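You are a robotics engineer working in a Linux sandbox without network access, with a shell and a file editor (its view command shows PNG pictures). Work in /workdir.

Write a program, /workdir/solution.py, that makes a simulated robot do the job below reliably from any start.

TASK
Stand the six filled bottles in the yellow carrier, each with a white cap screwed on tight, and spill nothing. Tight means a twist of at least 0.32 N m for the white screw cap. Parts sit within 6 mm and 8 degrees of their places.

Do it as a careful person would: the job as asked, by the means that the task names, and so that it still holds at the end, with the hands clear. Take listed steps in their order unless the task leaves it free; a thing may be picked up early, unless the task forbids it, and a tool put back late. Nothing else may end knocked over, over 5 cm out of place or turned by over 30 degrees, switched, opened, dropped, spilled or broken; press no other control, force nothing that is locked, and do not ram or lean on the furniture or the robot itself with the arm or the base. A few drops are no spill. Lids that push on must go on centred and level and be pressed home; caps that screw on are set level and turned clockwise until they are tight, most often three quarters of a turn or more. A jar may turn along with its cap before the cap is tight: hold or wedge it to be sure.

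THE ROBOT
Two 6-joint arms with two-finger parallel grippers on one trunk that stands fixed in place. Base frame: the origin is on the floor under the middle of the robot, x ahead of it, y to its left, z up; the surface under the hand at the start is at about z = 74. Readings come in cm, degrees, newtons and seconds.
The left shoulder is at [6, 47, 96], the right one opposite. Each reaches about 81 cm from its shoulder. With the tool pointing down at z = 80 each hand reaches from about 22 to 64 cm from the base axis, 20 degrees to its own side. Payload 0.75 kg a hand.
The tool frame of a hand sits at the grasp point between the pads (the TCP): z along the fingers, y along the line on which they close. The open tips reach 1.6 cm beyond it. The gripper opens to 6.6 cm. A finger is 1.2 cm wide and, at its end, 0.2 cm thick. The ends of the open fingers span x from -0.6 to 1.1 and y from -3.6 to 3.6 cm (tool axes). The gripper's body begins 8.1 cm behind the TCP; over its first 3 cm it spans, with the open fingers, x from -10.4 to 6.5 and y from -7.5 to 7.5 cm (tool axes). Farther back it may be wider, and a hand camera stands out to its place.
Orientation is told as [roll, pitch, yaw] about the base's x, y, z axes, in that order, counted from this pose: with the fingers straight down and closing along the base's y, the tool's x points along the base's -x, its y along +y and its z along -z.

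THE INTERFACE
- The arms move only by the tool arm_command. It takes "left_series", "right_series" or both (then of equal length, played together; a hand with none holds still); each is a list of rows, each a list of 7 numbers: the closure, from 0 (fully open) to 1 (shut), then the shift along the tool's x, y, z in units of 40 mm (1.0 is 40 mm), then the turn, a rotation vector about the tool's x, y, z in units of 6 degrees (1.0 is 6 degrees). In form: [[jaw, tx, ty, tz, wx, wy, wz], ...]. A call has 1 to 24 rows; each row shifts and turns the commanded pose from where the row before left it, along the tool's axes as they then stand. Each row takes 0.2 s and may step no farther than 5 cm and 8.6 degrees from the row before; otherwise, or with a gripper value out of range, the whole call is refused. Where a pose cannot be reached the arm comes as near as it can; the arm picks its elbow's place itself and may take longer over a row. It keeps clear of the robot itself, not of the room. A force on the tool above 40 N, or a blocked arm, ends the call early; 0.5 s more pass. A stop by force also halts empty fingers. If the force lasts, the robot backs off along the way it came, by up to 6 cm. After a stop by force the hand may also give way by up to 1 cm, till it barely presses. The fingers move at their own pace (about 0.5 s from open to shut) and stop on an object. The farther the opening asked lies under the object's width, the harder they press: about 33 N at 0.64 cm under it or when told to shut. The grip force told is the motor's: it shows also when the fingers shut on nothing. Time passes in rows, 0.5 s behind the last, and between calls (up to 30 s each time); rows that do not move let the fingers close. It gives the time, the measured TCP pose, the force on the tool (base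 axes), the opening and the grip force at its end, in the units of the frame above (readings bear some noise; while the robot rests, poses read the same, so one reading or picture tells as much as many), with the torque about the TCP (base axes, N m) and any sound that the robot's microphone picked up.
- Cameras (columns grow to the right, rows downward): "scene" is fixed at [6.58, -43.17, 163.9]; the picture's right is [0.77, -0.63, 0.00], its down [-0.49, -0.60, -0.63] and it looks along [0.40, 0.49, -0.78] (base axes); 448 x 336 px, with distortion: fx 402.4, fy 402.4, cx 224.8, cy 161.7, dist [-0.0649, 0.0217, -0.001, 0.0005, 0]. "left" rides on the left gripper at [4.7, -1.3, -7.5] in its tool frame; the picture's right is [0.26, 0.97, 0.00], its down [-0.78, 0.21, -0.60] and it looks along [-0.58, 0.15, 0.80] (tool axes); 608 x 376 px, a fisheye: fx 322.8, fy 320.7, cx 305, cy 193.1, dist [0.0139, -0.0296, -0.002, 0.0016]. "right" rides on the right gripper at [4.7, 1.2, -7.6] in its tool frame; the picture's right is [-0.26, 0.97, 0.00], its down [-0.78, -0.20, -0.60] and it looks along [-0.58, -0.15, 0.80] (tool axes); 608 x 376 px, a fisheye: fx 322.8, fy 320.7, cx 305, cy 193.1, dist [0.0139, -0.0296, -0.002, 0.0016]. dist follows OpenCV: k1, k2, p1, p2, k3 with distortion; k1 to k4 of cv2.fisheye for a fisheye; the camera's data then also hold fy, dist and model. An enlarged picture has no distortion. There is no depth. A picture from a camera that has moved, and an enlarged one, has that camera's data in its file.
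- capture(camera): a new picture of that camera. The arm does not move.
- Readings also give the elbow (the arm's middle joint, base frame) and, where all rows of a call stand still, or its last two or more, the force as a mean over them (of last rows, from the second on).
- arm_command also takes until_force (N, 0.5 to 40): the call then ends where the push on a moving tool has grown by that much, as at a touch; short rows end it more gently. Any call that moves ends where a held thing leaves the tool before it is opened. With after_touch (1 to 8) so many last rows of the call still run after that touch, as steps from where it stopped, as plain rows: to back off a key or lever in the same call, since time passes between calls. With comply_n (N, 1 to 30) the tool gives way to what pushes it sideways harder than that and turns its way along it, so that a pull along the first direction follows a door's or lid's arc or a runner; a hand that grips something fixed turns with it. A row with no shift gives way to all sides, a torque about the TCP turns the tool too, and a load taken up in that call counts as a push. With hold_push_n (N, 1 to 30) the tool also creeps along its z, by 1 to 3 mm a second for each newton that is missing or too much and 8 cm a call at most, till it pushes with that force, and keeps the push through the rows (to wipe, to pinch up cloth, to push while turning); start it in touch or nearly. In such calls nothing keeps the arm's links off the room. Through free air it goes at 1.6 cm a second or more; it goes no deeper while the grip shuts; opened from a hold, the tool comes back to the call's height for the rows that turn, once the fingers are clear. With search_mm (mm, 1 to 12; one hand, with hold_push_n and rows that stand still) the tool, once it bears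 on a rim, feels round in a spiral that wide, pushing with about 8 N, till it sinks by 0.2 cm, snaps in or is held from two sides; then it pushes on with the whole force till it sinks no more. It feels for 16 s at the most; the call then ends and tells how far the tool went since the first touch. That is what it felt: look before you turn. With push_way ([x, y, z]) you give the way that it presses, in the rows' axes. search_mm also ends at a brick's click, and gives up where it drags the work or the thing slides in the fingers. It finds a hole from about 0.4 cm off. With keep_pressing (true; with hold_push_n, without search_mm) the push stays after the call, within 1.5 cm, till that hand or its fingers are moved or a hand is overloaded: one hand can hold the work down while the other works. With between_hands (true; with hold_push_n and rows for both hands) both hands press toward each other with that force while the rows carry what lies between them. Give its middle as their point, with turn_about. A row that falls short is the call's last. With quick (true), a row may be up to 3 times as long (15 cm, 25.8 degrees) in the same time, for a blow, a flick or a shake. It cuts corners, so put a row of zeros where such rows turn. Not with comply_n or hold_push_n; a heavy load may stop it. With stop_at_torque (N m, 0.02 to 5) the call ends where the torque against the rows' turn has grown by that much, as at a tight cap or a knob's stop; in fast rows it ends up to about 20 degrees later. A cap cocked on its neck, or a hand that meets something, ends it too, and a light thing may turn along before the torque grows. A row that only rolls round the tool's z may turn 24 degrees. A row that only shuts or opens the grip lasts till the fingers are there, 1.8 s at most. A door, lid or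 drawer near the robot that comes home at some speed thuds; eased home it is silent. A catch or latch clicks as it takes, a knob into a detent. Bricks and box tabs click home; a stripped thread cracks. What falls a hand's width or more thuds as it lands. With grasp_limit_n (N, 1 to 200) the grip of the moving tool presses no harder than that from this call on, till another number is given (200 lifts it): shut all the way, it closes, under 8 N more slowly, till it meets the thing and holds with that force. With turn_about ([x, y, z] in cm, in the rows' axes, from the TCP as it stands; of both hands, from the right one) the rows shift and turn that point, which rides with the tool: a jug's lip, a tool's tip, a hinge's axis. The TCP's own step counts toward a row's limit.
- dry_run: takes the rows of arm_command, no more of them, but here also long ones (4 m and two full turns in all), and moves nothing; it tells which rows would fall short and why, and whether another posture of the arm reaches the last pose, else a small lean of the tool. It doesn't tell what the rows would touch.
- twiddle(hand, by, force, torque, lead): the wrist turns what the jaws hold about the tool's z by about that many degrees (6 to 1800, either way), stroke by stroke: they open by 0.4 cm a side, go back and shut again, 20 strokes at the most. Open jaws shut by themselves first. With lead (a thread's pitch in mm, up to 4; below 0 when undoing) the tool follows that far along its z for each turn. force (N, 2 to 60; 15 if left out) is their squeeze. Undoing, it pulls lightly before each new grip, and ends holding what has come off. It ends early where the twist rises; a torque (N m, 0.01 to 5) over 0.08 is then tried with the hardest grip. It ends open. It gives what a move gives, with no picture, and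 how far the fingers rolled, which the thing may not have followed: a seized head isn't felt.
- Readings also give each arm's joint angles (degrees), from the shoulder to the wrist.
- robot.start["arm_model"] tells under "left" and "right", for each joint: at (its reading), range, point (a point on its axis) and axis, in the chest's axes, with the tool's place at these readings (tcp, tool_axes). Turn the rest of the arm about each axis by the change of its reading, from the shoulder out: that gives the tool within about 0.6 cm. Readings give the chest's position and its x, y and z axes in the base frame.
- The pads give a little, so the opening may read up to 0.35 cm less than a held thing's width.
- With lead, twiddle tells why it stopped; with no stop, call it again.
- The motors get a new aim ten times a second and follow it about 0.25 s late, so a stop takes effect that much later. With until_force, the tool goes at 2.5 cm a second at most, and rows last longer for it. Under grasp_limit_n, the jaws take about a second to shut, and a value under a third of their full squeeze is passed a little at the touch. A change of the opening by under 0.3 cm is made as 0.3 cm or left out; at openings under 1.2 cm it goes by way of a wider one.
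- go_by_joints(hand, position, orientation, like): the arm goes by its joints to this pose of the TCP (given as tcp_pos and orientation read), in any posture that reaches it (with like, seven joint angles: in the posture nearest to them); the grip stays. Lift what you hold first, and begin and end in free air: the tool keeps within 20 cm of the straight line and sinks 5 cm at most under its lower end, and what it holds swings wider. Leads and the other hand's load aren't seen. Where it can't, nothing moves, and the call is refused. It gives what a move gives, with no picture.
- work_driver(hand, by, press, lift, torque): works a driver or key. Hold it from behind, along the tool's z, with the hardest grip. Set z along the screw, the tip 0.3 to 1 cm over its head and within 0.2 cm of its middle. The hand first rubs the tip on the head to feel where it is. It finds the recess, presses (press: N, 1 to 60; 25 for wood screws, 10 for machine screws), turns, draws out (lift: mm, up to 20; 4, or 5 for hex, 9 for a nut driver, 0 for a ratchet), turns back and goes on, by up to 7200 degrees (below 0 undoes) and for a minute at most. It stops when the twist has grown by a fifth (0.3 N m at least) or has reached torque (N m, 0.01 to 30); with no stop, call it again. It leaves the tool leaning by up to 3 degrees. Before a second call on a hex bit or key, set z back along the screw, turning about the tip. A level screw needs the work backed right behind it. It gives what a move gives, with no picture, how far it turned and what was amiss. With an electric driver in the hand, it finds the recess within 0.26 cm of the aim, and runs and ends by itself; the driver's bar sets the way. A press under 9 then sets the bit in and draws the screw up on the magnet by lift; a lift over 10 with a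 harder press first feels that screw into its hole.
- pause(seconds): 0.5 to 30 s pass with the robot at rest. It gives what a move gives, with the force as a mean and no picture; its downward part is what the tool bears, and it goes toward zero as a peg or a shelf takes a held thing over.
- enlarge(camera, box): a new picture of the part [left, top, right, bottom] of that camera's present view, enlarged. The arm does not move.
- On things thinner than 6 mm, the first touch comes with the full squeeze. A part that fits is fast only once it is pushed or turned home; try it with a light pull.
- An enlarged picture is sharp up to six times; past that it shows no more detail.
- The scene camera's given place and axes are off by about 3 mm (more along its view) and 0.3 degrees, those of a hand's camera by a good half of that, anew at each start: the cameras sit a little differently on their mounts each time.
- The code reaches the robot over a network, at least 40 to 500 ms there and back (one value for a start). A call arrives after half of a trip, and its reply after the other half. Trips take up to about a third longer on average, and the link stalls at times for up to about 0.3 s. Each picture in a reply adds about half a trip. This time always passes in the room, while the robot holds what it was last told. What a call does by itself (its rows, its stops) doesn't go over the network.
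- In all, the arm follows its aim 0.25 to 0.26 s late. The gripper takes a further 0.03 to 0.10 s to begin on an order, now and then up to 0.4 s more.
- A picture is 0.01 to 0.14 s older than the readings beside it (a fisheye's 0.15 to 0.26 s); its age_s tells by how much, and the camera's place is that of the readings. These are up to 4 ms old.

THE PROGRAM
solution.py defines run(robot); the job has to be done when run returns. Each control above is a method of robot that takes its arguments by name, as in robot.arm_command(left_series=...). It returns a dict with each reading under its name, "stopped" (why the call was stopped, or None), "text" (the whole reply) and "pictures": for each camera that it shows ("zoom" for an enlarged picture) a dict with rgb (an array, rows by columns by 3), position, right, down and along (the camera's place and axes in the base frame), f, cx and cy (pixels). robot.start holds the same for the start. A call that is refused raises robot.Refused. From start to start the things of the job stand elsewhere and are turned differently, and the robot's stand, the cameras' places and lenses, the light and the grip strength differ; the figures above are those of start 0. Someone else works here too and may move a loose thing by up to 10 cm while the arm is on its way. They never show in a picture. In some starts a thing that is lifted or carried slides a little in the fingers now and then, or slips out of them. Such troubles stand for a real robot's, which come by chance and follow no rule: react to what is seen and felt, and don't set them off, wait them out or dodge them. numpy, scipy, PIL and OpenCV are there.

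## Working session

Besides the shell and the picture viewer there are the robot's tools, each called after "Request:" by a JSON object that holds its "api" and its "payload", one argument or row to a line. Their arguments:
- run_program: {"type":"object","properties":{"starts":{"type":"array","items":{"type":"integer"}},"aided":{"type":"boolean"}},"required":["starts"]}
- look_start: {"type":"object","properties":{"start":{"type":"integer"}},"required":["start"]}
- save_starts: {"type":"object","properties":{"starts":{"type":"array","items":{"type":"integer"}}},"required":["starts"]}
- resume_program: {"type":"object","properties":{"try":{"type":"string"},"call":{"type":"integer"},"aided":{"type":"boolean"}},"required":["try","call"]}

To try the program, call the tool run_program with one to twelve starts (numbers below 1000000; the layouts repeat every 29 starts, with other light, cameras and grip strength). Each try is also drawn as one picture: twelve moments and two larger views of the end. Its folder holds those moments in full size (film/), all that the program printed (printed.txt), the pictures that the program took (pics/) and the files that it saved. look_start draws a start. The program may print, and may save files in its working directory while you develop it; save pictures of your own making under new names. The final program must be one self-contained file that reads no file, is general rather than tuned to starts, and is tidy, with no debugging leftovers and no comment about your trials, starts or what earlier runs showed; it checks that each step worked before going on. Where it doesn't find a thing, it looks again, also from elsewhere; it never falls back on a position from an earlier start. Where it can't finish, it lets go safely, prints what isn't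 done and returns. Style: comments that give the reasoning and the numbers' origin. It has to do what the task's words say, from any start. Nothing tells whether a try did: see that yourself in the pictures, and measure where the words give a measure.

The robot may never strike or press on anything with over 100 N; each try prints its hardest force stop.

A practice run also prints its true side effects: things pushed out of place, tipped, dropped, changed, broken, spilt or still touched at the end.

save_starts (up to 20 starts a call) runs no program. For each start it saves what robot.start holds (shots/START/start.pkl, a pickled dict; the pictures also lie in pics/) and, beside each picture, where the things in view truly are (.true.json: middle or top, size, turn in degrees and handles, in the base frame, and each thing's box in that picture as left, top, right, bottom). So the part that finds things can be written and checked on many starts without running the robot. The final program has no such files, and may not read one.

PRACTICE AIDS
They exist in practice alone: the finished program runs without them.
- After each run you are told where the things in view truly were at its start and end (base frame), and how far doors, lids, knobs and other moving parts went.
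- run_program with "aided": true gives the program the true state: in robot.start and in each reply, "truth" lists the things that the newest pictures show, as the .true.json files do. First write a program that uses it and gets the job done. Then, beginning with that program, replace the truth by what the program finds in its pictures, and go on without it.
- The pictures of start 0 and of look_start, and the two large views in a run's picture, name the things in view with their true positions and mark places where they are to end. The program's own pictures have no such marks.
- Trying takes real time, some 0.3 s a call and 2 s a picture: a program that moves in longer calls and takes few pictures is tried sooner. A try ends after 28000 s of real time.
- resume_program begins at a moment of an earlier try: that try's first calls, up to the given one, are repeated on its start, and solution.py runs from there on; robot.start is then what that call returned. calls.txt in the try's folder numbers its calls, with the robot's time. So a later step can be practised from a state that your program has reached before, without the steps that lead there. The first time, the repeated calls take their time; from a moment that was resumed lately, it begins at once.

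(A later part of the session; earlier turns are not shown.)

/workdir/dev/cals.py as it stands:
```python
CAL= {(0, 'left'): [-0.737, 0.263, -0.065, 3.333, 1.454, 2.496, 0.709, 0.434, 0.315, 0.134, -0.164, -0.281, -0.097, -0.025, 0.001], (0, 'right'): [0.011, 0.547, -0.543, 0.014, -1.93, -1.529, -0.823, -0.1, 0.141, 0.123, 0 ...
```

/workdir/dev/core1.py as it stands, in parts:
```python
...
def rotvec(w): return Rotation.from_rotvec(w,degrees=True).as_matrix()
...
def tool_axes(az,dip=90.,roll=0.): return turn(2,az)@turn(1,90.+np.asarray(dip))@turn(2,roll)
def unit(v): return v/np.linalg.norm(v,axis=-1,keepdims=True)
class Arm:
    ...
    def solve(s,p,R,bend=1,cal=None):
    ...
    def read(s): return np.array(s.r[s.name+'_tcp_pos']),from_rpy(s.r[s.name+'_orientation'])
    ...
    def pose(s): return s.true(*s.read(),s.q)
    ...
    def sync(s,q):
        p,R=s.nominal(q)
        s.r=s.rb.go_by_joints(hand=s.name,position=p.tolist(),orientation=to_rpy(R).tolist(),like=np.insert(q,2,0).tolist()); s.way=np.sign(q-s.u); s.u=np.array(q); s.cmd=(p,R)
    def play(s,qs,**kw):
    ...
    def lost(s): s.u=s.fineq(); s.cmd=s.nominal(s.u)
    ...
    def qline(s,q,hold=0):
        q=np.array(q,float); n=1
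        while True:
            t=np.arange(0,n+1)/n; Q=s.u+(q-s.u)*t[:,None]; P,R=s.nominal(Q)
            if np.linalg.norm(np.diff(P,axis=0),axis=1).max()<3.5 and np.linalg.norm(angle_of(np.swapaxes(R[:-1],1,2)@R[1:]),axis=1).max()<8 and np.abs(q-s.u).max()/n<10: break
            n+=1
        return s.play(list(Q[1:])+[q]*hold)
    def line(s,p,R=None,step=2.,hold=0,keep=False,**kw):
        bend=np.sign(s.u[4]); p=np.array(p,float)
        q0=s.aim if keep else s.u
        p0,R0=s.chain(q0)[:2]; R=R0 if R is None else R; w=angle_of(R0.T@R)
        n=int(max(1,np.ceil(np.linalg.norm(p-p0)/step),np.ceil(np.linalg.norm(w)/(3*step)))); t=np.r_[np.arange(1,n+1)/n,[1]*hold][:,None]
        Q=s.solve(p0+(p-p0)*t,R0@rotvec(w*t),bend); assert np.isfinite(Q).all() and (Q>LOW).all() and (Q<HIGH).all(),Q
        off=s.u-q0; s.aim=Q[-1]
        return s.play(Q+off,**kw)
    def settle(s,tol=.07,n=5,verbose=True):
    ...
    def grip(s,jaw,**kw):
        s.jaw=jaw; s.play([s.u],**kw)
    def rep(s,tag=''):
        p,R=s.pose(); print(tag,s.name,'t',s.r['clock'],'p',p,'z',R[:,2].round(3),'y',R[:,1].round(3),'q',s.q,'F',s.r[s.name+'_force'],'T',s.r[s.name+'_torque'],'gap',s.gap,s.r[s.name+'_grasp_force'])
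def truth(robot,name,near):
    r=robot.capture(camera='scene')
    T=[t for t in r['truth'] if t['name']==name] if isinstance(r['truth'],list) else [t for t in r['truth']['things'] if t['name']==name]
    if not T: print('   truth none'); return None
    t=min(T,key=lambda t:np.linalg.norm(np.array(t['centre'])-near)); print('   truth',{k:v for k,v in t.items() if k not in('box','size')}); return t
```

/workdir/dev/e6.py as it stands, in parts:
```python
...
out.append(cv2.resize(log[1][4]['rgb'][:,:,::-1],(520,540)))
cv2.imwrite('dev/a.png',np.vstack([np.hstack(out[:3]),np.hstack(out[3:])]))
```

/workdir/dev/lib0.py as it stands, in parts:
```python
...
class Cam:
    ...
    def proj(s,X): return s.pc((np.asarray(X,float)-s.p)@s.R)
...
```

Request:
{"api": "resume_program", "payload": {
  "try": "008_start19",
  "call": 75,
  "aided": true
}}

```text
start 19: the program ran to its end; ended at 155 s after 52 calls; force stops 0; side effects: six cap is still touched; six bottle is still touched; picture: runs/009_start19/film.png
truly, at the start (base frame, cm): filled bottle middle [54.6, 18.5, 86.7], turned -90.0 degrees; filled bottle middle [58.5, 38.6, 85.7], turned -174.0 degrees; filled bottle middle [43.8, 25.1, 86.7], turned -165.0 degrees; filled bottle middle [56.2, -17.7, 86.7], turned -2.0 degrees; filled bottle middle [51.6, -26.0, 86.7], turned -90.0 degrees; filled bottle middle [42.6, -18.6, 86.7], turned 165.0 degrees; white screw cap middle [47.5, 18.3, 75.7], turned -89.0 degrees; white screw cap middle [37.1, 14.6, 75.7], turned -123.0 degrees; white screw cap middle [32.1, 25.6, 75.7], turned -56.0 degrees; white screw cap middle [36.0, -0.5, 75.7], turned 22.0 degrees; white screw cap middle [35.1, -20.2, 75.7], turned -178.0 degrees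; bottle carrier middle [49.6, 1.0, 79.6], turned -90.0 degrees; grey work board middle [44.1, 1.0, 74.5], turned -90.0 degrees; blue water sample middle [44.6, -34.5, 75.4], turned -178.0 degrees; brown sample box left front ear middle [35.9, -43.2, 74.1], turned to -0.0 degrees (shut 90.0, open 0.0); brown sample box left side middle [44.9, -43.2, 74.1], turned to 0.0 degrees (shut 90.0, open 0.0)
truly, at the end (base frame, cm): filled bottle middle [54.6, 18.5, 86.7], turned -90.0 degrees; filled bottle middle [58.5, 38.6, 85.7], turned -174.0 degrees; filled bottle middle [43.8, 25.1, 86.7], turned -165.0 degrees; filled bottle middle [56.2, -17.7, 86.7], turned -2.0 degrees; filled bottle middle [51.6, -26.0, 86.7], turned -90.0 degrees; filled bottle middle [31.0, 11.9, 86.8], turned 173.0 degrees; white screw cap middle [47.5, 18.3, 75.7], turned -89.0 degrees; white screw cap middle [37.1, 14.6, 75.7], turned -123.0 degrees; white screw cap middle [31.3, 11.8, 98.1], turned -64.0 degrees; white screw cap middle [36.0, -0.5, 75.7], turned 22.0 degrees; white screw cap middle [35.1, -20.2, 75.7], turned -178.0 degrees; grey work board middle [44.1, 1.0, 74.5], turned -90.0 degrees; bottle carrier middle [49.6, 1.0, 79.6], turned -90.0 degrees; six-pack leaflet middle [72.6, 1.2, 87.3], turned -94.0 degrees
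truly, parts that move: brown sample box left front ear turns from 90 (shut) to 0 (open) degrees: -0 at the start, -0 to -0 on the way, -0 at the end; brown sample box left side turns from 90 (shut) to 0 (open) degrees: 0 at the start, 0 to 0 on the way, 0 at the end
85.4 -6.7 78.5 20.8] F [-2.0, 0.6, 0.0] T [-0.01, -0.03, 0.45] gap 2.95 30.0
  holder right t 149.2 p [31.48 12.27 88.96] z [ 0.81  0.56 -0.16] y [-0.57  0.82  0.01] q [  78.1   46.9   84.5 -113.5   49.8  139.6] F [0.8, 0.5, 0.0] T [-0.02, 0.2, -0.39] gap 4.54 16.3
   truth [([31.1, 11.9, 98.1], -64.0, 1), ([30.9, 11.9, 86.7], 173.0, 1)] rel 123.0
turn left t 151.1 p [30.71 12.13 98.67] z [-0.01  0.   -1.  ] y [ 0.59  0.81 -0.  ] q [57.7 14.6 85.4 -6.7 78.5 18.4] F [-2.1, 0.3, -1.0] T [0.05, -0.04, 0.59] gap 2.95 30.0
  holder right t 151.1 p [31.53 12.25 88.96] z [ 0.81  0.56 -0.16] y [-0.57  0.82  0.01] q [  78.1   46.9   84.5 -113.5   49.8  139.7] F [0.6, 0.8, -0.1] T [0.02, 0.24, -0.46] gap 4.53 15.2
   truth [([31.2, 11.8, 98.1], -64.0, 1), ([30.9, 11.9, 86.7], 173.0, 1)] rel 123.0
turn left t 152.8 p [30.79 12.17 98.66] z [-0.01  0.   -1.  ] y [ 0.66  0.75 -0.  ] q [57.6 14.6 85.4 -6.7 78.5 13.1] F [-1.7, 1.3, 2.9] T [0.1, 0.02, 0.34] gap 2.92 29.8
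  holder right t 152.8 p [31.63 12.18 88.96] z [ 0.81  0.56 -0.16] y [-0.56  0.82  0.01] q [  78.    46.9   84.5 -113.5   49.9  139.8] F [1.7, 0.8, -0.2] T [0.05, 0.25, -0.25] gap 4.54 16.3
   truth [([31.3, 11.8, 98.1], -64.0, 1), ([31.0, 11.9, 86.8], 173.0, 2)] rel 123.0
turn left t 154.6 p [30.78 12.19 98.67] z [-0.01  0.01 -1.  ] y [ 0.67  0.75 -0.  ] q [57.6 14.6 85.4 -6.7 78.6 12.6] F [-2.6, 0.5, -0.2] T [0.13, -0.1, 0.65] gap 2.92 29.7
  holder right t 154.6 p [31.63 12.18 88.97] z [ 0.81  0.56 -0.16] y [-0.57  0.82  0.01] q [  78.    46.9   84.5 -113.5   49.9  139.7] F [1.4, 1.3, 0.0] T [-0.02, 0.16, -0.54] gap 4.54 15.5
   truth [([31.3, 11.8, 98.1], -64.0, 2), ([31.0, 11.9, 86.8], 173.0, 2)] rel 123.0
clock: 154.6
left_tcp_pos: [31.2, 11.61, 98.47]
left_orientation: [6.2, -2.8, -46.4]
left_force: [-2.6, 0.5, -0.2]
left_mean force: [-1.9, 0.24, 0.66]
left_torque: [0.13, -0.1, 0.65]
left_finger_gap: 2.92
left_grasp_force: 29.7
left_joint angles: [57.6, 14.6, 0.0, 85.4, -6.7, 78.6, 12.6]
left_elbow: [13.1, 35.71, 123.51]
right_tcp_pos: [32.6, 10.91, 88.42]
right_orientation: [20.9, -77.9, 11.0]
right_force: [1.4, 1.3, 0.0]
right_mean force: [1.28, 1.95, -0.18]
right_torque: [-0.02, 0.16, -0.54]
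right_finger_gap: 4.54
right_grasp_force: 15.5
right_joint angles: [78.0, 46.9, 0.0, 84.5, -113.5, 49.9, 139.7]
right_elbow: [11.4, -21.6, 112.2]
left joints allow a turn about the tool's z of: [180.0, -160.0]
chest position: [-0.0, -0.02, 96.0]
chest axes: [[1.0, 0.0, 0.0], [0.0, 1.0, 0.0], [0.0, 0.0, 1.0]]
```

```bash
cd /workdir; cat runs/009_start19/printed.txt | sed -E 's/z \[[^]]*\] y \[[^]]*\] //' | cut -c1-200 | head -78
```

```text
start left t 104.6 p [31.03 12.16 99.21] q [  57.5   14.2   85.    -7.    78.6 -137.1] F [0.4, 0.6, 7.0] T [0.27, 0.08, 0.05] gap 2.98 28.9
open left t 105.8 p [31.04 12.19 98.87] q [  57.4   14.3   85.5   -7.    78.  -137.6] F [1.2, -0.9, 0.0] T [0.07, 0.03, 0.02] gap 4.6 0.1
   truth [([31.0, 12.2, 98.1], 18.0, 0), ([31.0, 12.3, 86.7], -175.0, 0)] rel 193.0
back left t 109.3 p [30.98 12.27 98.69] q [ 57.4  14.5  85.5  -7.   78.3 125.9] F [0.0, 0.9, -0.2] T [0.03, 0.04, 0.01] gap 4.6 0.0
   truth [([31.0, 12.2, 98.1], 18.0, 0), ([31.0, 12.3, 86.7], -175.0, 0)] rel 193.0
shut left t 111.1 p [30.98 12.27 98.68] q [ 57.4  14.5  85.5  -7.   78.2 126.1] F [-0.9, 0.1, 2.8] T [0.07, 0.08, 0.01] gap 2.98 29.7
   truth [([31.0, 12.2, 98.1], 18.0, 0), ([31.0, 12.3, 86.7], -175.0, 0)] rel 193.0
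turn left t 114.3 p [30.99 12.29 98.62] q [57.4 14.6 85.6 -7.  78.3 72.7] F [1.1, 0.5, 0.9] T [0.14, 0.13, -0.24] gap 2.98 30.0
  TEXT ['clock: 114.3', "left joints allow a turn about the tool's z of: [250.0, -100.0]", 'stopped in row 11 (left hand): the torque grew by the amount asked; the commanded pose is now the measured o
   truth [([30.9, 12.3, 98.1], -35.0, 1), ([31.0, 12.3, 86.7], -175.0, 1)] rel 140.0
turn left t 116.1 p [30.99 12.3  98.63] q [57.4 14.6 85.6 -7.  78.3 72.2] F [-0.5, 1.7, -2.4] T [0.01, -0.02, 0.1] gap 2.98 30.6
  holder right t 116.1 p [31.16 12.44 89.01] q [  78.4   46.9   84.5 -113.9   49.7  138.6] F [-0.1, 0.4, -1.2] T [-0.05, -0.04, -0.12] gap 4.75 16.8
   truth [([30.9, 12.3, 98.1], -36.0, 1), ([31.0, 12.3, 86.7], -175.0, 1)] rel 139.0
turn left t 117.9 p [31.01 12.3  98.62] q [57.3 14.6 85.6 -6.9 78.2 70.1] F [0.3, -1.1, -1.7] T [0.1, -0.01, 0.24] gap 2.98 29.6
  holder right t 117.9 p [31.18 12.43 89.01] q [  78.4   46.8   84.5 -113.9   49.7  138.6] F [0.2, 0.1, -0.6] T [-0.04, -0.08, -0.27] gap 4.75 16.5
   truth [([31.0, 12.3, 98.0], -38.0, 1), ([31.0, 12.3, 86.7], -175.0, 0)] rel 137.0
turn left t 119.6 p [31.02 12.3  98.62] q [57.3 14.6 85.6 -6.9 78.2 67.5] F [-0.8, 0.8, -1.8] T [0.09, 0.08, 0.3] gap 2.98 30.5
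  holder right t 119.6 p [31.19 12.43 89.  ] q [  78.4   46.8   84.5 -113.8   49.7  138.5] F [-0.4, 0.9, -0.7] T [-0.11, -0.07, -0.3] gap 4.75 16.3
   truth [([31.0, 12.3, 98.0], -40.0, 1), ([31.0, 12.3, 86.7], -175.0, 1)] rel 135.0
turn left t 121.3 p [31.01 12.32 98.61] q [57.4 14.6 85.5 -7.  78.3 64.3] F [-0.2, 0.6, -0.1] T [0.15, 0.08, 0.29] gap 2.98 30.2
  holder right t 121.3 p [31.2  12.42 89.  ] q [  78.4   46.8   84.5 -113.8   49.7  138.3] F [0.8, 1.8, -0.4] T [-0.15, -0.15, -0.32] gap 4.77 17.0
   truth [([31.0, 12.3, 98.0], -42.0, 1), ([31.1, 12.2, 86.7], -175.0, 1)] rel 133.0
turn left t 123.1 p [31.02 12.32 98.61] q [57.3 14.6 85.5 -6.9 78.3 61.6] F [0.5, -0.8, -2.6] T [0.09, -0.04, 0.34] gap 2.98 29.7
  holder right t 123.1 p [31.21 12.42 89.  ] q [  78.4   46.8   84.5 -113.8   49.7  138.2] F [-0.7, 1.6, -0.1] T [-0.16, -0.11, -0.32] gap 4.79 17.3
   truth [([31.0, 12.3, 98.0], -45.0, 1), ([31.1, 12.2, 86.7], -175.0, 1)] rel 130.0
turn left t 124.8 p [31.03 12.33 98.6 ] q [57.3 14.6 85.5 -7.  78.3 59.1] F [-0.7, -0.6, -2.2] T [0.14, 0.0, 0.37] gap 2.98 29.5
  holder right t 124.8 p [31.21 12.41 89.  ] q [  78.4   46.9   84.5 -113.8   49.7  138.2] F [-0.1, 0.8, 1.6] T [-0.21, 0.0, -0.38] gap 4.79 18.2
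   truth [([31.0, 12.3, 98.0], -47.0, 1), ([31.1, 12.2, 86.7], -175.0, 1)] rel 128.0
turn left t 126.6 p [31.04 12.34 98.62] q [57.3 14.6 85.5 -7.1 78.3 56.1] F [-0.4, -1.1, -1.9] T [0.12, 0.06, 0.37] gap 2.98 30.0
  holder right t 126.6 p [31.22 12.41 89.  ] q [  78.4   46.9   84.5 -113.8   49.7  138.1] F [-0.4, 0.5, 1.3] T [-0.21, -0.1, -0.37] gap 4.81 18.1
   truth [([31.0, 12.4, 98.0], -50.0, 1), ([31.1, 12.2, 86.7], -175.0, 1)] rel 125.0
turn left t 128.4 p [31.04 12.35 98.62] q [57.3 14.6 85.5 -6.9 78.3 53.6] F [0.8, -0.7, -1.0] T [0.1, -0.05, 0.45] gap 2.98 29.4
  holder right t 128.4 p [31.21 12.41 89.  ] q [  78.4   46.9   84.5 -113.8   49.7  138.2] F [0.0, 1.4, -0.9] T [-0.18, -0.11, -0.48] gap 4.83 19.3
   truth [([31.0, 12.4, 98.0], -52.0, 1), ([31.0, 12.2, 86.7], -175.0, 1)] rel 123.0
turn left t 130.2 p [31.01 12.3  98.61] q [57.4 14.7 85.5 -6.9 78.3 51.2] F [0.0, -1.2, -1.2] T [0.04, 0.05, 0.57] gap 2.98 29.9
  holder right t 130.2 p [31.23 12.4  89.  ] q [  78.4   46.8   84.5 -113.8   49.7  138.3] F [0.2, 0.8, 0.1] T [-0.14, -0.05, -0.51] gap 4.84 18.7
   truth [([31.0, 12.3, 98.0], -53.0, 1), ([31.0, 12.2, 86.7], -176.0, 1)] rel 123.0
turn left t 132.4 p [30.93 12.17 98.58] q [57.5 14.7 85.5 -6.9 78.2 48.1] F [0.7, -2.8, 0.2] T [0.08, 0.09, 0.54] gap 2.98 30.1
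  holder right t 132.4 p [31.25 12.4  89.01] q [  78.3   46.8   84.5 -113.8   49.7  138.2] F [0.9, 2.8, -0.6] T [-0.22, -0.14, -0.52] gap 5.21 18.9
   truth [([30.9, 12.2, 98.0], -56.0, 0), ([30.9, 12.1, 86.7], -179.0, 0)] rel 123.0
turn left t 134.7 p [30.79 12.08 98.59] q [57.7 14.6 85.5 -6.8 78.1 43.3] F [-0.3, -3.1, 2.4] T [-0.01, 0.09, 0.32] gap 2.98 30.1
  holder right t 134.7 p [31.27 12.37 88.95] q [  78.3   46.9   84.6 -113.9   49.7  139. ] F [2.2, 2.3, -3.6] T [-0.01, -0.18, -0.4] gap 4.84 20.3
   truth [([30.8, 12.1, 98.0], -60.0, 0), ([30.8, 12.0, 86.7], 176.0, 0)] rel 124.0
turn left t 137.0 p [30.77 12.06 98.59] q [57.7 14.6 85.5 -6.7 78.1 42. ] F [0.6, -3.1, -0.4] T [-0.05, 0.03, 0.5] gap 2.98 29.6
  holder right t 137.0 p [31.26 12.37 88.94] q [  78.3   46.9   84.6 -114.    49.7  139. ] F [-0.8, 2.6, 0.8] T [-0.11, -0.1, -0.49] gap 4.6 15.7
   truth [([30.8, 12.1, 98.0], -62.0, 0), ([30.8, 12.0, 86.7], 175.0, 0)] rel 123.0
turn left t 138.7 p [30.71 12.04 98.61] q [57.7 14.6 85.5 -6.6 78.2 40. ] F [-1.3, -2.5, -3.4] T [-0.06, -0.07, 0.66] gap 2.98 30.1
  holder right t 138.7 p [31.24 12.37 88.93] q [  78.3   46.9   84.6 -113.8   49.7  138.9] F [1.0, 3.7, -1.5] T [-0.16, -0.04, -0.64] gap 4.62 16.1
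   truth [([30.7, 12.1, 98.0], -63.0, 0), ([30.7, 12.0, 86.7], 175.0, 0)] rel 122.0
turn left t 140.5 p [30.69 12.05 98.62] q [57.7 14.7 85.5 -6.5 78.3 37.3] F [-1.5, -2.0, -1.2] T [0.01, -0.1, 0.73] gap 3.0 30.2
  holder right t 140.5 p [31.24 12.36 88.93] q [  78.3   46.9   84.6 -113.7   49.7  138.8] F [0.4, 5.1, -0.8] T [-0.17, -0.02, -0.74] gap 4.62 16.3
   truth [([30.7, 12.0, 98.0], -63.0, 0), ([30.7, 12.0, 86.7], 174.0, 0)] rel 123.0
turn left t 142.2 p [30.71 12.01 98.63] q [57.8 14.6 85.5 -6.6 78.2 33.8] F [-1.2, -1.7, 1.7] T [0.05, -0.04, 0.67] gap 3.01 30.8
  holder right t 142.2 p [31.32 12.33 88.94] q [  78.3   46.9   84.5 -113.7   49.7  139.1] F [0.6, 2.1, 0.8] T [-0.12, 0.05, -0.63] gap 4.6 15.9
   truth [([30.9, 12.0, 98.0], -64.0, 0), ([30.8, 12.0, 86.7], 174.0, 0)] rel 122.0
turn left t 143.9 p [30.68 12.03 98.65] q [57.7 14.6 85.5 -6.6 78.3 30.4] F [-1.7, -1.3, 0.8] T [-0.02, -0.04, 0.58] gap 3.01 29.5
  holder right t 143.9 p [31.35 12.32 88.95] q [  78.3   46.8   84.5 -113.6   49.7  139.1] F [0.6, 1.5, -0.2] T [-0.07, 0.07, -0.55] gap 4.6 16.1
   truth [([30.9, 12.0, 98.0], -64.0, 1), ([30.8, 12.0, 86.7], 173.0, 1)] rel 123.0
turn left t 145.7 p [30.68 12.08 98.65] q [57.8 14.6 85.5 -6.7 78.4 26.3] F [-1.5, -1.3, -0.9] T [-0.1, 0.01, 0.42] gap 2.98 30.3
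  holder right t 145.7 p [31.41 12.29 88.96] q [  78.2   46.8   84.5 -113.5   49.7  139.3] F [0.3, 1.9, 0.0] T [-0.06, 0.04, -0.47] gap 4.6 15.3
   truth [([31.0, 11.9, 98.1], -63.0, 1), ([30.8, 12.0, 86.7], 173.0, 1)] rel 124.0
turn left t 147.4 p [30.69 12.1  98.66] q [57.7 14.6 85.4 -6.7 78.5 23.1] F [-2.1, -0.7, 2.1] T [0.05, 0.07, 0.44] gap 2.95 30.3
  holder right t 147.4 p [31.46 12.27 88.96] q [  78.2   46.8   84.5 -113.5   49.7  139.4] F [0.3, -0.6, -0.3] T [-0.02, 0.11, -0.41] gap 4.6 15.8
   truth [([31.1, 11.9, 98.1], -63.0, 1), ([30.9, 11.9, 86.7], 173.0, 1)] rel 124.0
turn left t 149.2 p [30.69 12.11 98.66] q [57.7 14.6 85.4 -6.7 78.5 20.8] F [-2.0, 0.6, 0.0] T [-0.01, -0.03, 0.45] gap 2.95 30.0
  holder right t 149.2 p [31.48 12.27 88.96] q [  78.1   46.9   84.5 -113.5   49.8  139.6] F [0.8, 0.5, 0.0] T [-0.02, 0.2, -0.39] gap 4.54 16.3
   truth [([31.1, 11.9, 98.1], -64.0, 1), ([30.9, 11.9, 86.7], 173.0, 1)] rel 123.0
turn left t 151.1 p [30.71 12.13 98.67] q [57.7 14.6 85.4 -6.7 78.5 18.4] F [-2.1, 0.3, -1.0] T [0.05, -0.04, 0.59] gap 2.95 30.0
  holder right t 151.1 p [31.53 12.25 88.96] q [  78.1   46.9   84.5 -113.5   49.8  139.7] F [0.6, 0.8, -0.1] T [0.02, 0.24, -0.46] gap 4.53 15.2
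   truth [([31.2, 11.8, 98.1], -64.0, 1), ([30.9, 11.9, 86.7], 173.0, 1)] rel 123.0
turn left t 152.8 p [30.79 12.17 98.66] q [57.6 14.6 85.4 -6.7 78.5 13.1] F [-1.7, 1.3, 2.9] T [0.1, 0.02, 0.34] gap 2.92 29.8
  holder right t 152.8 p [31.63 12.18 88.96] q [  78.    46.9   84.5 -113.5   49.9  139.8] F [1.7, 0.8, -0.2] T [0.05, 0.25, -0.25] gap 4.54 16.3
   truth [([31.3, 11.8, 98.1], -64.0, 1), ([31.0, 11.9, 86.8], 173.0, 2)] rel 123.0
turn left t 154.6 p [30.78 12.19 98.67] q [57.6 14.6 85.4 -6.7 78.6 12.6] F [-2.6, 0.5, -0.2] T [0.13, -0.1, 0.65] gap 2.92 29.7
  holder right t 154.6 p [31.63 12.18 88.97] q [  78.    46.9   84.5 -113.5   49.9  139.7] F [1.4, 1.3, 0.0] T [-0.02, 0.16, -0.54] gap 4.54 15.5
   truth [([31.3, 11.8, 98.1], -64.0, 2), ([31.0, 11.9, 86.8], 173.0, 2)] rel 123.0
clock: 154.6
left_tcp_pos: [31.2, 11.61, 98.47]
```

```bash
cd /workdir && cat runs/007_start18/pics/015_right.json; cat > dev/p1.py <<'EOF'
import sys; sys.path.insert(0,'dev')
from lib0 import *
from core1 import *
from cals import CAL
class RB: pass
RB.start=pickle.load(open('shots/18/start.pkl','rb'))
log=pickle.load(open('runs/005_start18/log.pkl','rb'))
print(len(log),[type(a) for a in log[0]])
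out=[]
for e in log:
    h,q,r,pic=e if len(e)==4 else (None,)+e
    A=Arm(RB,h,CAL[18,h]); A.r=r; c=Cam(pic); p,R=A.read(); cp=R.T@(c.p-p); cR=R.T@c.R
    pt,Rt=A.pose(); c.p=pt+Rt@(cp+A.cal[9:12]); c.R=Rt@rotvec(A.cal[12:15])@cR
    for b in [(54.6,18.5,75),(43.8,25.2,75),(45.2,-17.2,75),(55.6,-16,75),(55,-25.8,75),(52.8,35.8,74)]:
        b=np.array(b); v=b+[0,0,22]-c.p; dip=np.degrees(np.arctan2(-v[2],np.hypot(*v[:2]))); uv=c.proj(b+[0,0,22])
        if 20<uv[0]<590 and 20<uv[1]<200: out.append((round(dip),round(np.linalg.norm(v)),h,b,c))
out.sort(key=lambda o:o[0]+o[1]*.8); print([o[:3] for o in out[:10]])
ims=[]
for dip,d,h,b,c in out[:6]:
    v=unit((b-c.p)*[1,1,0]); s=np.cross(v,[0,0,1]); H,S=np.meshgrid(np.arange(25,-1,-1/36),np.arange(-4,4,1/36),indexing='ij')
    uv=c.proj(b+S[...,None]*s+H[...,None]*[0,0,1]).astype(np.float32); im=cv2.remap(c.rgb[:,:,::-1].copy(),uv[...,0],uv[...,1],cv2.INTER_CUBIC)
    for k in range(0,25): cv2.line(im,(0,(25-k)*36),(8,(25-k)*36),(0,0,255)); cv2.putText(im,str(k),(8,(25-k)*36+4),0,.4,(0,0,255))
    ims.append(im)
cv2.imwrite('dev/a.png',np.hstack(ims))
EOF
python3 dev/p1.py
```

```text
{"position": [26.91, -17.37, 86.63], "right": [-0.0262, 0.957, 0.2889], "down": [-0.3866, -0.2762, 0.88], "along": [0.9219, -0.0887, 0.3772], "f": 322.8, "cx": 305.0, "cy": 193.1, "fy": 320.7, "dist": [0.0139, -0.0296, -0.002, 0.0016], "model": "fisheye", "age_s": 0.178}44 [<class 'str'>, <class 'list'>, <class 'dict'>, <class 'dict'>]
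[(22, 45, 'left'), (22, 46, 'right'), (36, 29, 'right'), (38, 27, 'right'), (38, 27, 'left'), (27, 41, 'right'), (32, 35, 'left'), (35, 32, 'left'), (20, 51, 'left'), (26, 44, 'left')]
```

View /workdir/dev/m0.png

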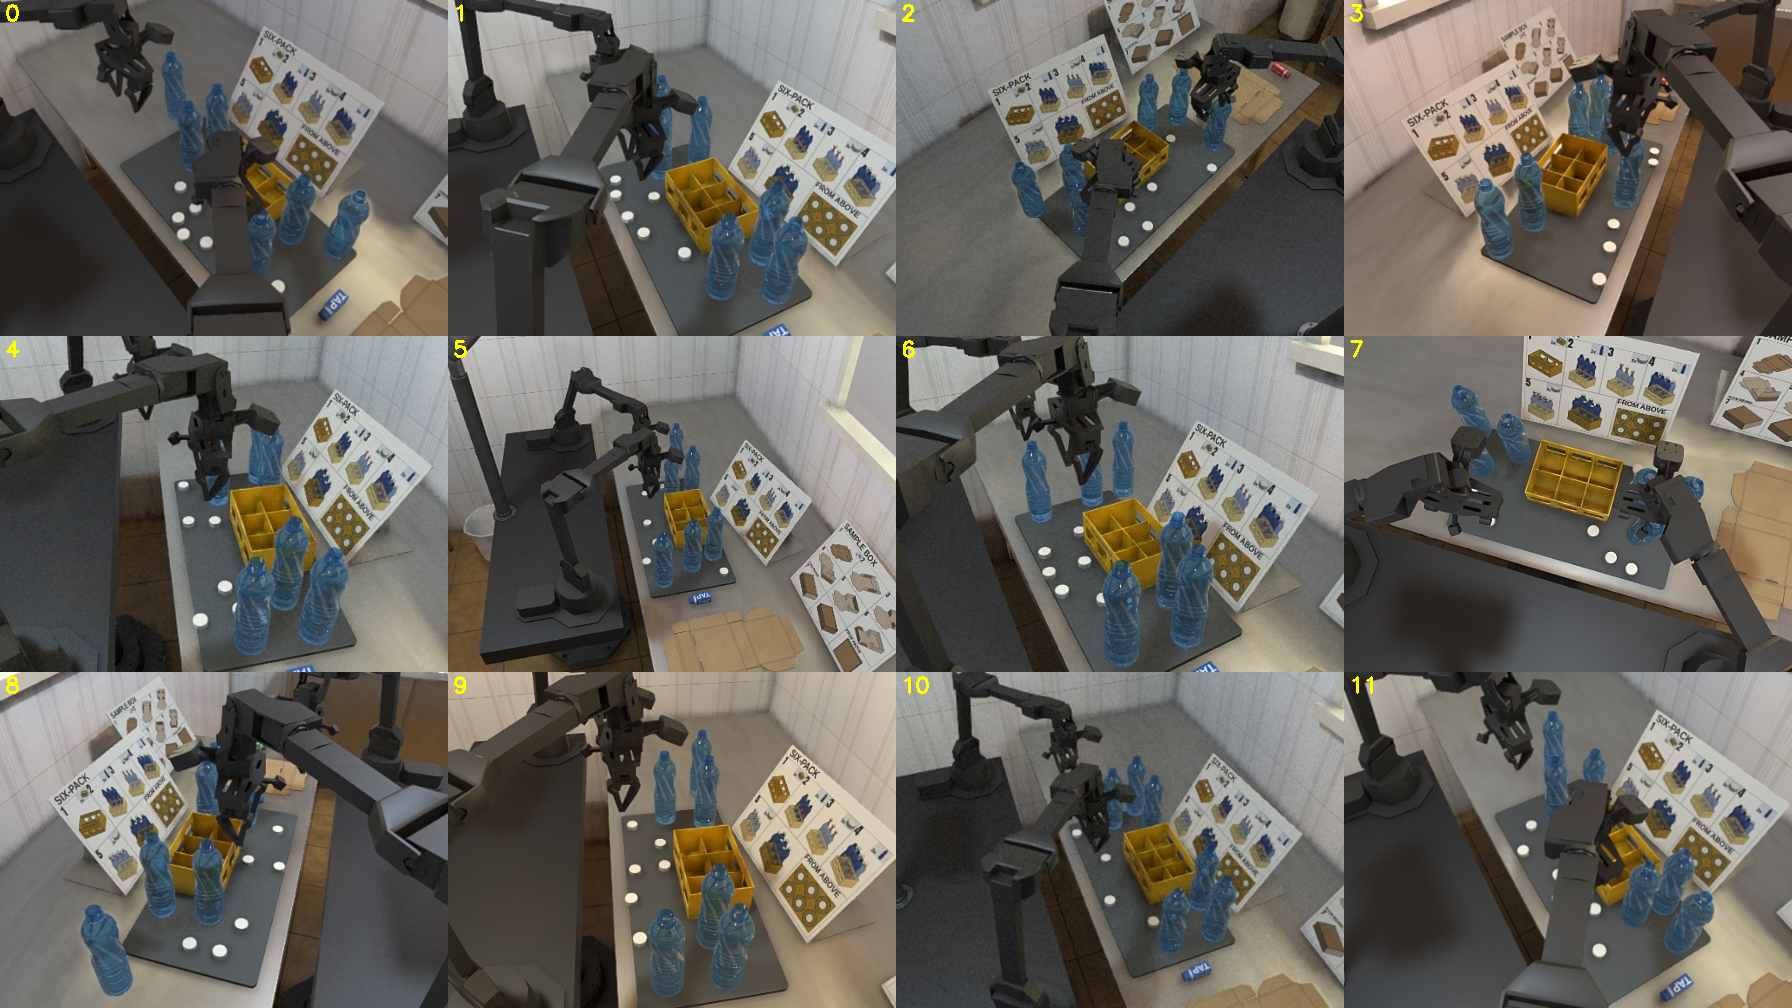

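```bash
cd /workdir && cat > dev/p2.py <<'EOF'
import sys; sys.path.insert(0,'dev')
from core1 import *
from cals import CAL
class RB: pass
RB.start=pickle.load(open('shots/19/start.pkl','rb'))
A=Arm(RB,'left',np.zeros(15))
for dip in (30,40,55):
  for p in ((43.8,25.1,97.5),(32,24,97.5),(30.3,12.2,98),(30.3,12.2,109),(46,8.3,109),(53.25,8.3,109),(53.25,8.3,98),(58.25,1,109)):
    rad=np.degrees(np.arctan2(p[1]-47,p[0]-6))
    print(dip,p,round(rad),*[A.solve(p,tool_axes(rad+d,dip)).round() for d in (0,20,40)])
EOF
python3 dev/p2.py
```

```text
30 (43.8, 25.1, 97.5) -30 [  30.   -5.  135. -180.    9. -180.] [ 42.  -2. 131. -98.  28. 117.] [ 50.   5. 122. -79.  50. 115.]
30 (32, 24, 97.5) -41 [  41.  -23.  151. -180.    8. -180.] [ 59. -19. 148. -94.  32. 116.] [ 69.  -9. 139. -78.  55. 119.]
30 (30.3, 12.2, 98) -55 [  55.   -8.  136. -180.    8.  180.] [ 68.  -5. 133. -96.  28. 115.] [ 76.   2. 124. -79.  50. 114.]
30 (30.3, 12.2, 109) -55 [ 55. -19. 123.  -0.  16.   0.] [ 68. -15. 120. -57.  34.  70.] [ 76.  -7. 112. -63.  58.  89.]
30 (46, 8.3, 109) -44 [44.  6. 96.  0. 18. -0.] [ 53.   9.  92. -50.  33.  61.] [ 59.  16.  82. -59.  56.  78.]
30 (53.25, 8.3, 109) -39 [39. 16. 82.  0. 22. -0.] [ 47.  19.  78. -44.  35.  53.] [ 52.  27.  64. -55.  58.  71.]
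30 (53.25, 8.3, 98) -39 [39. 22. 94.  0.  3. -0.] [ 47.  25.  90. -72.  25.  85.] [ 52.  32.  78. -67.  49.  91.]
30 (58.25, 1, 109) -41 [41. 36. 50.  0. 34. -0.] [ 48.  40.  42. -33.  45.  38.] [53. nan nan nan nan nan]
40 (43.8, 25.1, 97.5) -30 [ 30.  -5. 128.  -0.   8.   0.] [ 40.  -3. 125. -63.  25.  81.] [ 47.   3. 117. -62.  47.  97.]
40 (32, 24, 97.5) -41 [ 41. -23. 144.  -0.   9.   0.] [ 56. -20. 142. -64.  29.  85.] [ 65. -12. 134. -63.  50. 103.]
40 (30.3, 12.2, 98) -55 [ 55.  -8. 130.  -0.   8.   0.] [ 66.  -6. 127. -62.  26.  80.] [ 73.   1. 119. -62.  47.  97.]
40 (30.3, 12.2, 109) -55 [ 55. -16. 115.  -0.  31.   0.] [ 66. -13. 112. -36.  41.  50.] [ 73.  -6. 105. -49.  60.  75.]
40 (46, 8.3, 109) -44 [44.  9. 87. -0. 34. -0.] [ 51.  11.  83. -31.  43.  42.] [ 57.  18.  73. -44.  61.  65.]
40 (53.25, 8.3, 109) -39 [39. 20. 71.  0. 39. -0.] [ 46.  23.  67. -28.  47.  37.] [ 51.  31.  53. -41.  66.  58.]
40 (53.25, 8.3, 98) -39 [39. 24. 86.  0. 20. -0.] [ 46.  26.  82. -41.  31.  54.] [ 51.  33.  71. -50.  52.  75.]
40 (58.25, 1, 109) -41 [41. 47. 25.  0. 58. -0.] [47. nan nan nan nan nan] [51. nan nan nan nan nan]
55 (43.8, 25.1, 97.5) -30 [ 30.  -2. 116.  -0.  31.   0.] [ 37.  -0. 114. -26.  37.  43.] [ 42.   4. 109. -36.  50.  71.]
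55 (32, 24, 97.5) -41 [ 41. -19. 133.   0.  30.  -0.] [ 51. -17. 132. -28.  37.  47.] [ 57. -12. 127. -38.  50.  77.]
55 (30.3, 12.2, 98) -55 [ 55.  -5. 118.  -0.  31.   0.] [ 62.  -3. 116. -25.  37.  43.] [ 67.   2. 111. -36.  50.  72.]
55 (30.3, 12.2, 109) -55 [ 55.  -9. 102.  -0.  53.   0.] [ 62.  -8. 100. -18.  57.  33.] [ 67.  -3.  95. -29.  68.  59.]
55 (46, 8.3, 109) -44 [44. 17. 69.  0. 59. -0.] [ 49.  19.  66. -16.  64.  28.] [ 53.  24.  57. -27.  76.  50.]
55 (53.25, 8.3, 109) -39 [39. 30. 47.  0. 68. -0.] [ 44.  33.  42. -14.  73.  25.] [ 47.  46.  19. -25.  90.  42.]
55 (53.25, 8.3, 98) -39 [39. 30. 70.  0. 46. -0.] [ 44.  31.  66. -18.  51.  32.] [ 47.  37.  57. -28.  64.  56.]
55 (58.25, 1, 109) -41 [41. nan nan nan nan nan] [45. nan nan nan nan nan] [48. nan nan nan nan nan]
```

```bash
cd /workdir && cat > dev/x6.py <<'EOF'
LOG=[]
def say(r):
    ls=r['text'].split('\n')
    print('  TEXT',[l for l in ls if not l.startswith(('left_','right_','chest','left j','right j'))],'stopped',r['stopped'])
def shot(robot,A,tag,box=None):
    A.play([A.u]*2)
    r=robot.capture(camera=A.name) if box is None else robot.enlarge(camera=A.name,box=box)
    LOG.append((tag,A.name,{k:v for k,v in A.r.items() if k!='pictures'},list(r['pictures'].values())[0],r.get('truth')))
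    pickle.dump(LOG,open('log.pkl','wb'))
def run(robot):
    S=19; m=np.array([30.5,12.2,98.1])
    L,R=Arm(robot,'left',CAL[S,'left']),Arm(robot,'right',CAL[S,'right'])
    L.lost(); R.lost(); R.jaw=1
    L.line(L.pose()[0]+[0,0,10]); L.sync(L.u)
    R.grip(0); p,Rr=R.pose(); R.line(p-Rr[:,2]*9); R.sync(R.u); shot(robot,R,'side'); shot(robot,R,'sidez',[260,130,420,290])
    R.line(R.pose()[0]+[0,-5,20]); R.qline([20,-10,80,0,100,20])
    b=np.array([43.8,25.1,75]); Rg=tool_axes(-10,37); g=b+[0,0,22.5]
    L.qline(L.solve(g-Rg[:,2]*12+[0,0,8],Rg)); L.line(g-[12,-2,1],Rg); shot(robot,L,'far'); shot(robot,L,'farz',[200,60,400,260])
    L.line(g-Rg[:,2]*6,Rg); L.settle(n=2,verbose=False); shot(robot,L,'pre'); L.grip(.25)
    for h in (23.2,22.5,21.8,21.2):
        L.line(b+[0,0,h]-Rg[:,2]*.6,Rg,keep=True,step=1); L.settle(n=3,verbose=False); L.grip(1,grasp_limit_n=17); L.rep('neck %.1f'%h); shot(robot,L,'neck%.1f'%h); L.grip(.25)
    g=b+[0,0,22.3]-Rg[:,2]*.6
    L.line(g,Rg,keep=True,step=1); L.settle(n=3,verbose=False); L.grip(1); L.rep('neck'); truth(robot,'filled bottle',g-[0,0,11])
    L.line(g+[0,0,3.5],keep=True,step=.7,hold=2); L.rep('lift'); truth(robot,'filled bottle',g-[0,0,8]); shot(robot,L,'lifted')
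    L.settle(n=2,verbose=False); L.rep('lift'); truth(robot,'filled bottle',g-[0,0,8])
    Rs=tool_axes(-15,37); s=np.array([34,26,75.])+[0,0,22.3]-Rs[:,2]*.6
    L.line(s+[0,0,3.5],Rs,keep=True,step=1.2,hold=2); L.rep('over'); truth(robot,'filled bottle',s-[0,0,8])
    L.line(s+[0,0,-2],Rs,keep=True,step=.4,until_force=5); L.rep('down'); say(L.r); truth(robot,'filled bottle',s-[0,0,11])
    L.grip(.25); L.rep('open'); truth(robot,'filled bottle',s-[0,0,11])
    L.line(s-Rs[:,2]*8+[0,0,4],Rs); L.sync(L.u)
    Rg=tool_axes(-45,40); t=truth(robot,'white screw cap',m); g=np.array(t['centre'])-Rg[:,2]*.6
    L.qline(L.solve(g-Rg[:,2]*6+[0,0,6],tool_axes(-35,40))); Rg=tool_axes(-35,40); g=np.array(t['centre'])-Rg[:,2]*.6
    L.line(g-Rg[:,2]*6,Rg); L.settle(n=2,verbose=False); shot(robot,L,'precap')
    L.line(g,keep=True,step=1); L.settle(n=3,verbose=False); L.grip(1,grasp_limit_n=200); L.rep('cap'); shot(robot,L,'cap'); truth(robot,'filled bottle',g-[0,0,11])
    L.line(g+[0,0,11.5],keep=True,step=1,hold=2); L.rep('lift'); truth(robot,'filled bottle',g); 
    Rs=tool_axes(-20,40); s=np.array([53.25,8.3,98.3])-Rs[:,2]*.6
    L.line(s+[-8,0,11.5],Rs,keep=True,step=1.2); L.line(s+[0,0,11],Rs,keep=True,step=1.,hold=2); L.rep('over'); truth(robot,'filled bottle',s)
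    L.settle(n=3,verbose=False); L.rep('over'); truth(robot,'filled bottle',s); shot(robot,L,'over')
    R.qline(R.solve([33,-14,104],tool_axes(50,85))); shot(robot,R,'watch')
    for h in (8,4,-2):
        ok=L.line(s+[0,0,h],Rs,keep=True,step=.5,until_force=6); L.rep('down %d'%h); say(L.r); truth(robot,'filled bottle',s-[0,0,11-h])
        if not ok: break
    L.grip(.25); L.rep('open'); truth(robot,'filled bottle',s-[0,0,11])
    L.line(s-Rs[:,2]*6+[0,0,3],Rs); shot(robot,R,'watch2')
EOF
cat dev/core1.py dev/cals.py dev/x6.py > solution.py
```

```text
(no output)
```

Request:
{"api": "resume_program", "payload": {
  "try": "008_start19",
  "call": 81,
  "aided": true
}}

```text
start 19: the program ran to its end; ended at 303 s after 114 calls; force stops 0; side effects: none; picture: runs/010_start19/film.png
truly, at the start (base frame, cm): filled bottle middle [54.6, 18.5, 86.7], turned -90.0 degrees; filled bottle middle [58.5, 38.6, 85.7], turned -174.0 degrees; filled bottle middle [43.8, 25.1, 86.7], turned -165.0 degrees; filled bottle middle [56.2, -17.7, 86.7], turned -2.0 degrees; filled bottle middle [51.6, -26.0, 86.7], turned -90.0 degrees; filled bottle middle [42.6, -18.6, 86.7], turned 165.0 degrees; white screw cap middle [47.5, 18.3, 75.7], turned -89.0 degrees; white screw cap middle [37.1, 14.6, 75.7], turned -123.0 degrees; white screw cap middle [32.1, 25.6, 75.7], turned -56.0 degrees; white screw cap middle [36.0, -0.5, 75.7], turned 22.0 degrees; white screw cap middle [35.1, -20.2, 75.7], turned -178.0 degrees; bottle carrier middle [49.6, 1.0, 79.6], turned -90.0 degrees; grey work board middle [44.1, 1.0, 74.5], turned -90.0 degrees; blue water sample middle [44.6, -34.5, 75.4], turned -178.0 degrees; brown sample box left front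 ear middle [35.9, -43.2, 74.1], turned to -0.0 degrees (shut 90.0, open 0.0); brown sample box left side middle [44.9, -43.2, 74.1], turned to 0.0 degrees (shut 90.0, open 0.0)
truly, at the end (base frame, cm): filled bottle middle [54.6, 18.5, 86.7], turned -90.0 degrees; filled bottle middle [58.5, 38.6, 85.7], turned -174.0 degrees; filled bottle middle [34.5, 24.8, 86.7], turned -170.0 degrees; filled bottle middle [56.2, -17.7, 86.7], turned -2.0 degrees; filled bottle middle [51.6, -26.0, 86.7], turned -90.0 degrees; filled bottle middle [53.6, 8.0, 87.2], turned -170.0 degrees; white screw cap middle [47.5, 18.3, 75.7], turned -89.0 degrees; white screw cap middle [37.1, 14.6, 75.7], turned -123.0 degrees; white screw cap middle [53.6, 8.0, 98.5], turned -46.0 degrees; white screw cap middle [36.0, -0.5, 75.7], turned 22.0 degrees; white screw cap middle [59.1, -25.4, 75.7], turned -152.0 degrees; white screw cap middle [35.1, -20.2, 75.7], turned -178.0 degrees; bottle carrier middle [49.6, 1.0, 79.6], turned -90.0 degrees; grey work board middle [44.1, 1.0, 74.5], turned -90.0 degrees; six-pack leaflet middle [72.6, 1.2, 87.3], turned -94.0 degrees; blue water sample middle [44.6, -34.5, 75.4], turned -178.0 degrees
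truly, parts that move: brown sample box left front ear turns from 90 (shut) to 0 (open) degrees: -0 at the start, -0 to -0 on the way, -0 at the end; brown sample box left side turns from 90 (shut) to 0 (open) degrees: 0 at the start, 0 to 0 on the way, 0 at the end
 t 266.8 p [29.7  12.39 98.37] z [ 0.63 -0.44 -0.64] y [0.57 0.82 0.  ] q [ 70.1  -6.3 127.8 -69.2  25.9  80.6] F [1.3, -2.2, 0.1] T [-0.06, -0.05, -0.05] gap 2.98 30.0
   truth {'name': 'filled bottle', 'centre': [30.1, 12.2, 86.7], 'yaw': 176.0, 'tilt': 0, 'foot_top_z': [75.0, 98.4]}
lift left t 272.4 p [ 29.59  12.66 108.29] z [ 0.61 -0.42 -0.67] y [0.57 0.82 0.01] q [ 70.  -13.2 113.6 -43.6  41.3  50.1] F [0.1, -0.4, -6.7] T [-0.04, -0.01, -0.07] gap 2.98 29.9
   truth {'name': 'filled bottle', 'centre': [29.8, 12.6, 96.6], 'yaw': 176.0, 'tilt': 1, 'foot_top_z': [84.9, 108.4]}
over left t 279.4 p [ 52.68   8.81 108.79] z [ 0.7  -0.26 -0.66] y [0.35 0.94 0.01] q [ 48.5  21.1  69.2 -33.5  45.6  35.1] F [-2.4, 3.6, -7.9] T [-0.01, -0.03, -0.01] gap 2.98 29.7
   truth {'name': 'filled bottle', 'centre': [53.0, 8.7, 97.2], 'yaw': -170.0, 'tilt': 0, 'foot_top_z': [85.5, 108.9]}
over left t 282.8 p [ 52.82   8.35 109.81] z [ 0.72 -0.26 -0.64] y [ 0.34  0.94 -0.  ] q [ 48.9  21.3  67.8 -34.8  45.6  36.4] F [-0.3, 1.9, -6.6] T [0.03, 0.04, 0.01] gap 2.98 29.9
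   truth {'name': 'filled bottle', 'centre': [53.5, 8.1, 98.3], 'yaw': -169.0, 'tilt': 2, 'foot_top_z': [86.4, 110.1]}
down 8 left t 291.0 p [ 52.83   8.26 107.47] z [ 0.73 -0.27 -0.63] y [ 0.34  0.94 -0.  ] q [ 49.   21.3  72.5 -37.2  40.9  39.7] F [0.1, -0.8, -4.3] T [0.04, 0.01, 0.04] gap 2.98 29.8
  TEXT ['clock: 291.0'] stopped None
   truth {'name': 'filled bottle', 'centre': [53.6, 7.9, 95.9], 'yaw': -170.0, 'tilt': 2, 'foot_top_z': [84.1, 107.8]}
down 4 left t 294.0 p [ 52.8    8.23 104.11] z [ 0.73 -0.28 -0.63] y [ 0.35  0.94 -0.  ] q [ 48.9  21.8  78.3 -41.1  35.   44.6] F [0.1, 0.1, -2.1] T [0.19, 0.19, 0.08] gap 2.98 29.6
  TEXT ['clock: 294.0'] stopped None
   truth {'name': 'filled bottle', 'centre': [53.4, 8.0, 92.6], 'yaw': -170.0, 'tilt': 1, 'foot_top_z': [80.8, 104.4]}
down -2 left t 297.7 p [53.12  8.07 98.69] z [ 0.74 -0.28 -0.61] y [ 0.35  0.94 -0.01] q [ 48.9  25.   84.4 -51.3  27.2  56.5] F [-0.8, 0.9, 0.8] T [0.14, 0.1, 0.05] gap 2.98 30.5
  TEXT ['clock: 297.7'] stopped None
   truth {'name': 'filled bottle', 'centre': [53.6, 8.0, 87.2], 'yaw': -170.0, 'tilt': 0, 'foot_top_z': [75.5, 98.9]}
open left t 299.2 p [53.11  7.97 98.69] z [ 0.74 -0.29 -0.61] y [ 0.35  0.94 -0.01] q [ 48.9  25.   84.5 -51.3  26.8  56.6] F [0.8, -0.3, 1.3] T [0.06, -0.04, 0.04] gap 4.98 0.1
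   truth {'name': 'filled bottle', 'centre': [53.6, 8.0, 87.2], 'yaw': -170.0, 'tilt': 0, 'foot_top_z': [75.5, 98.9]}
```

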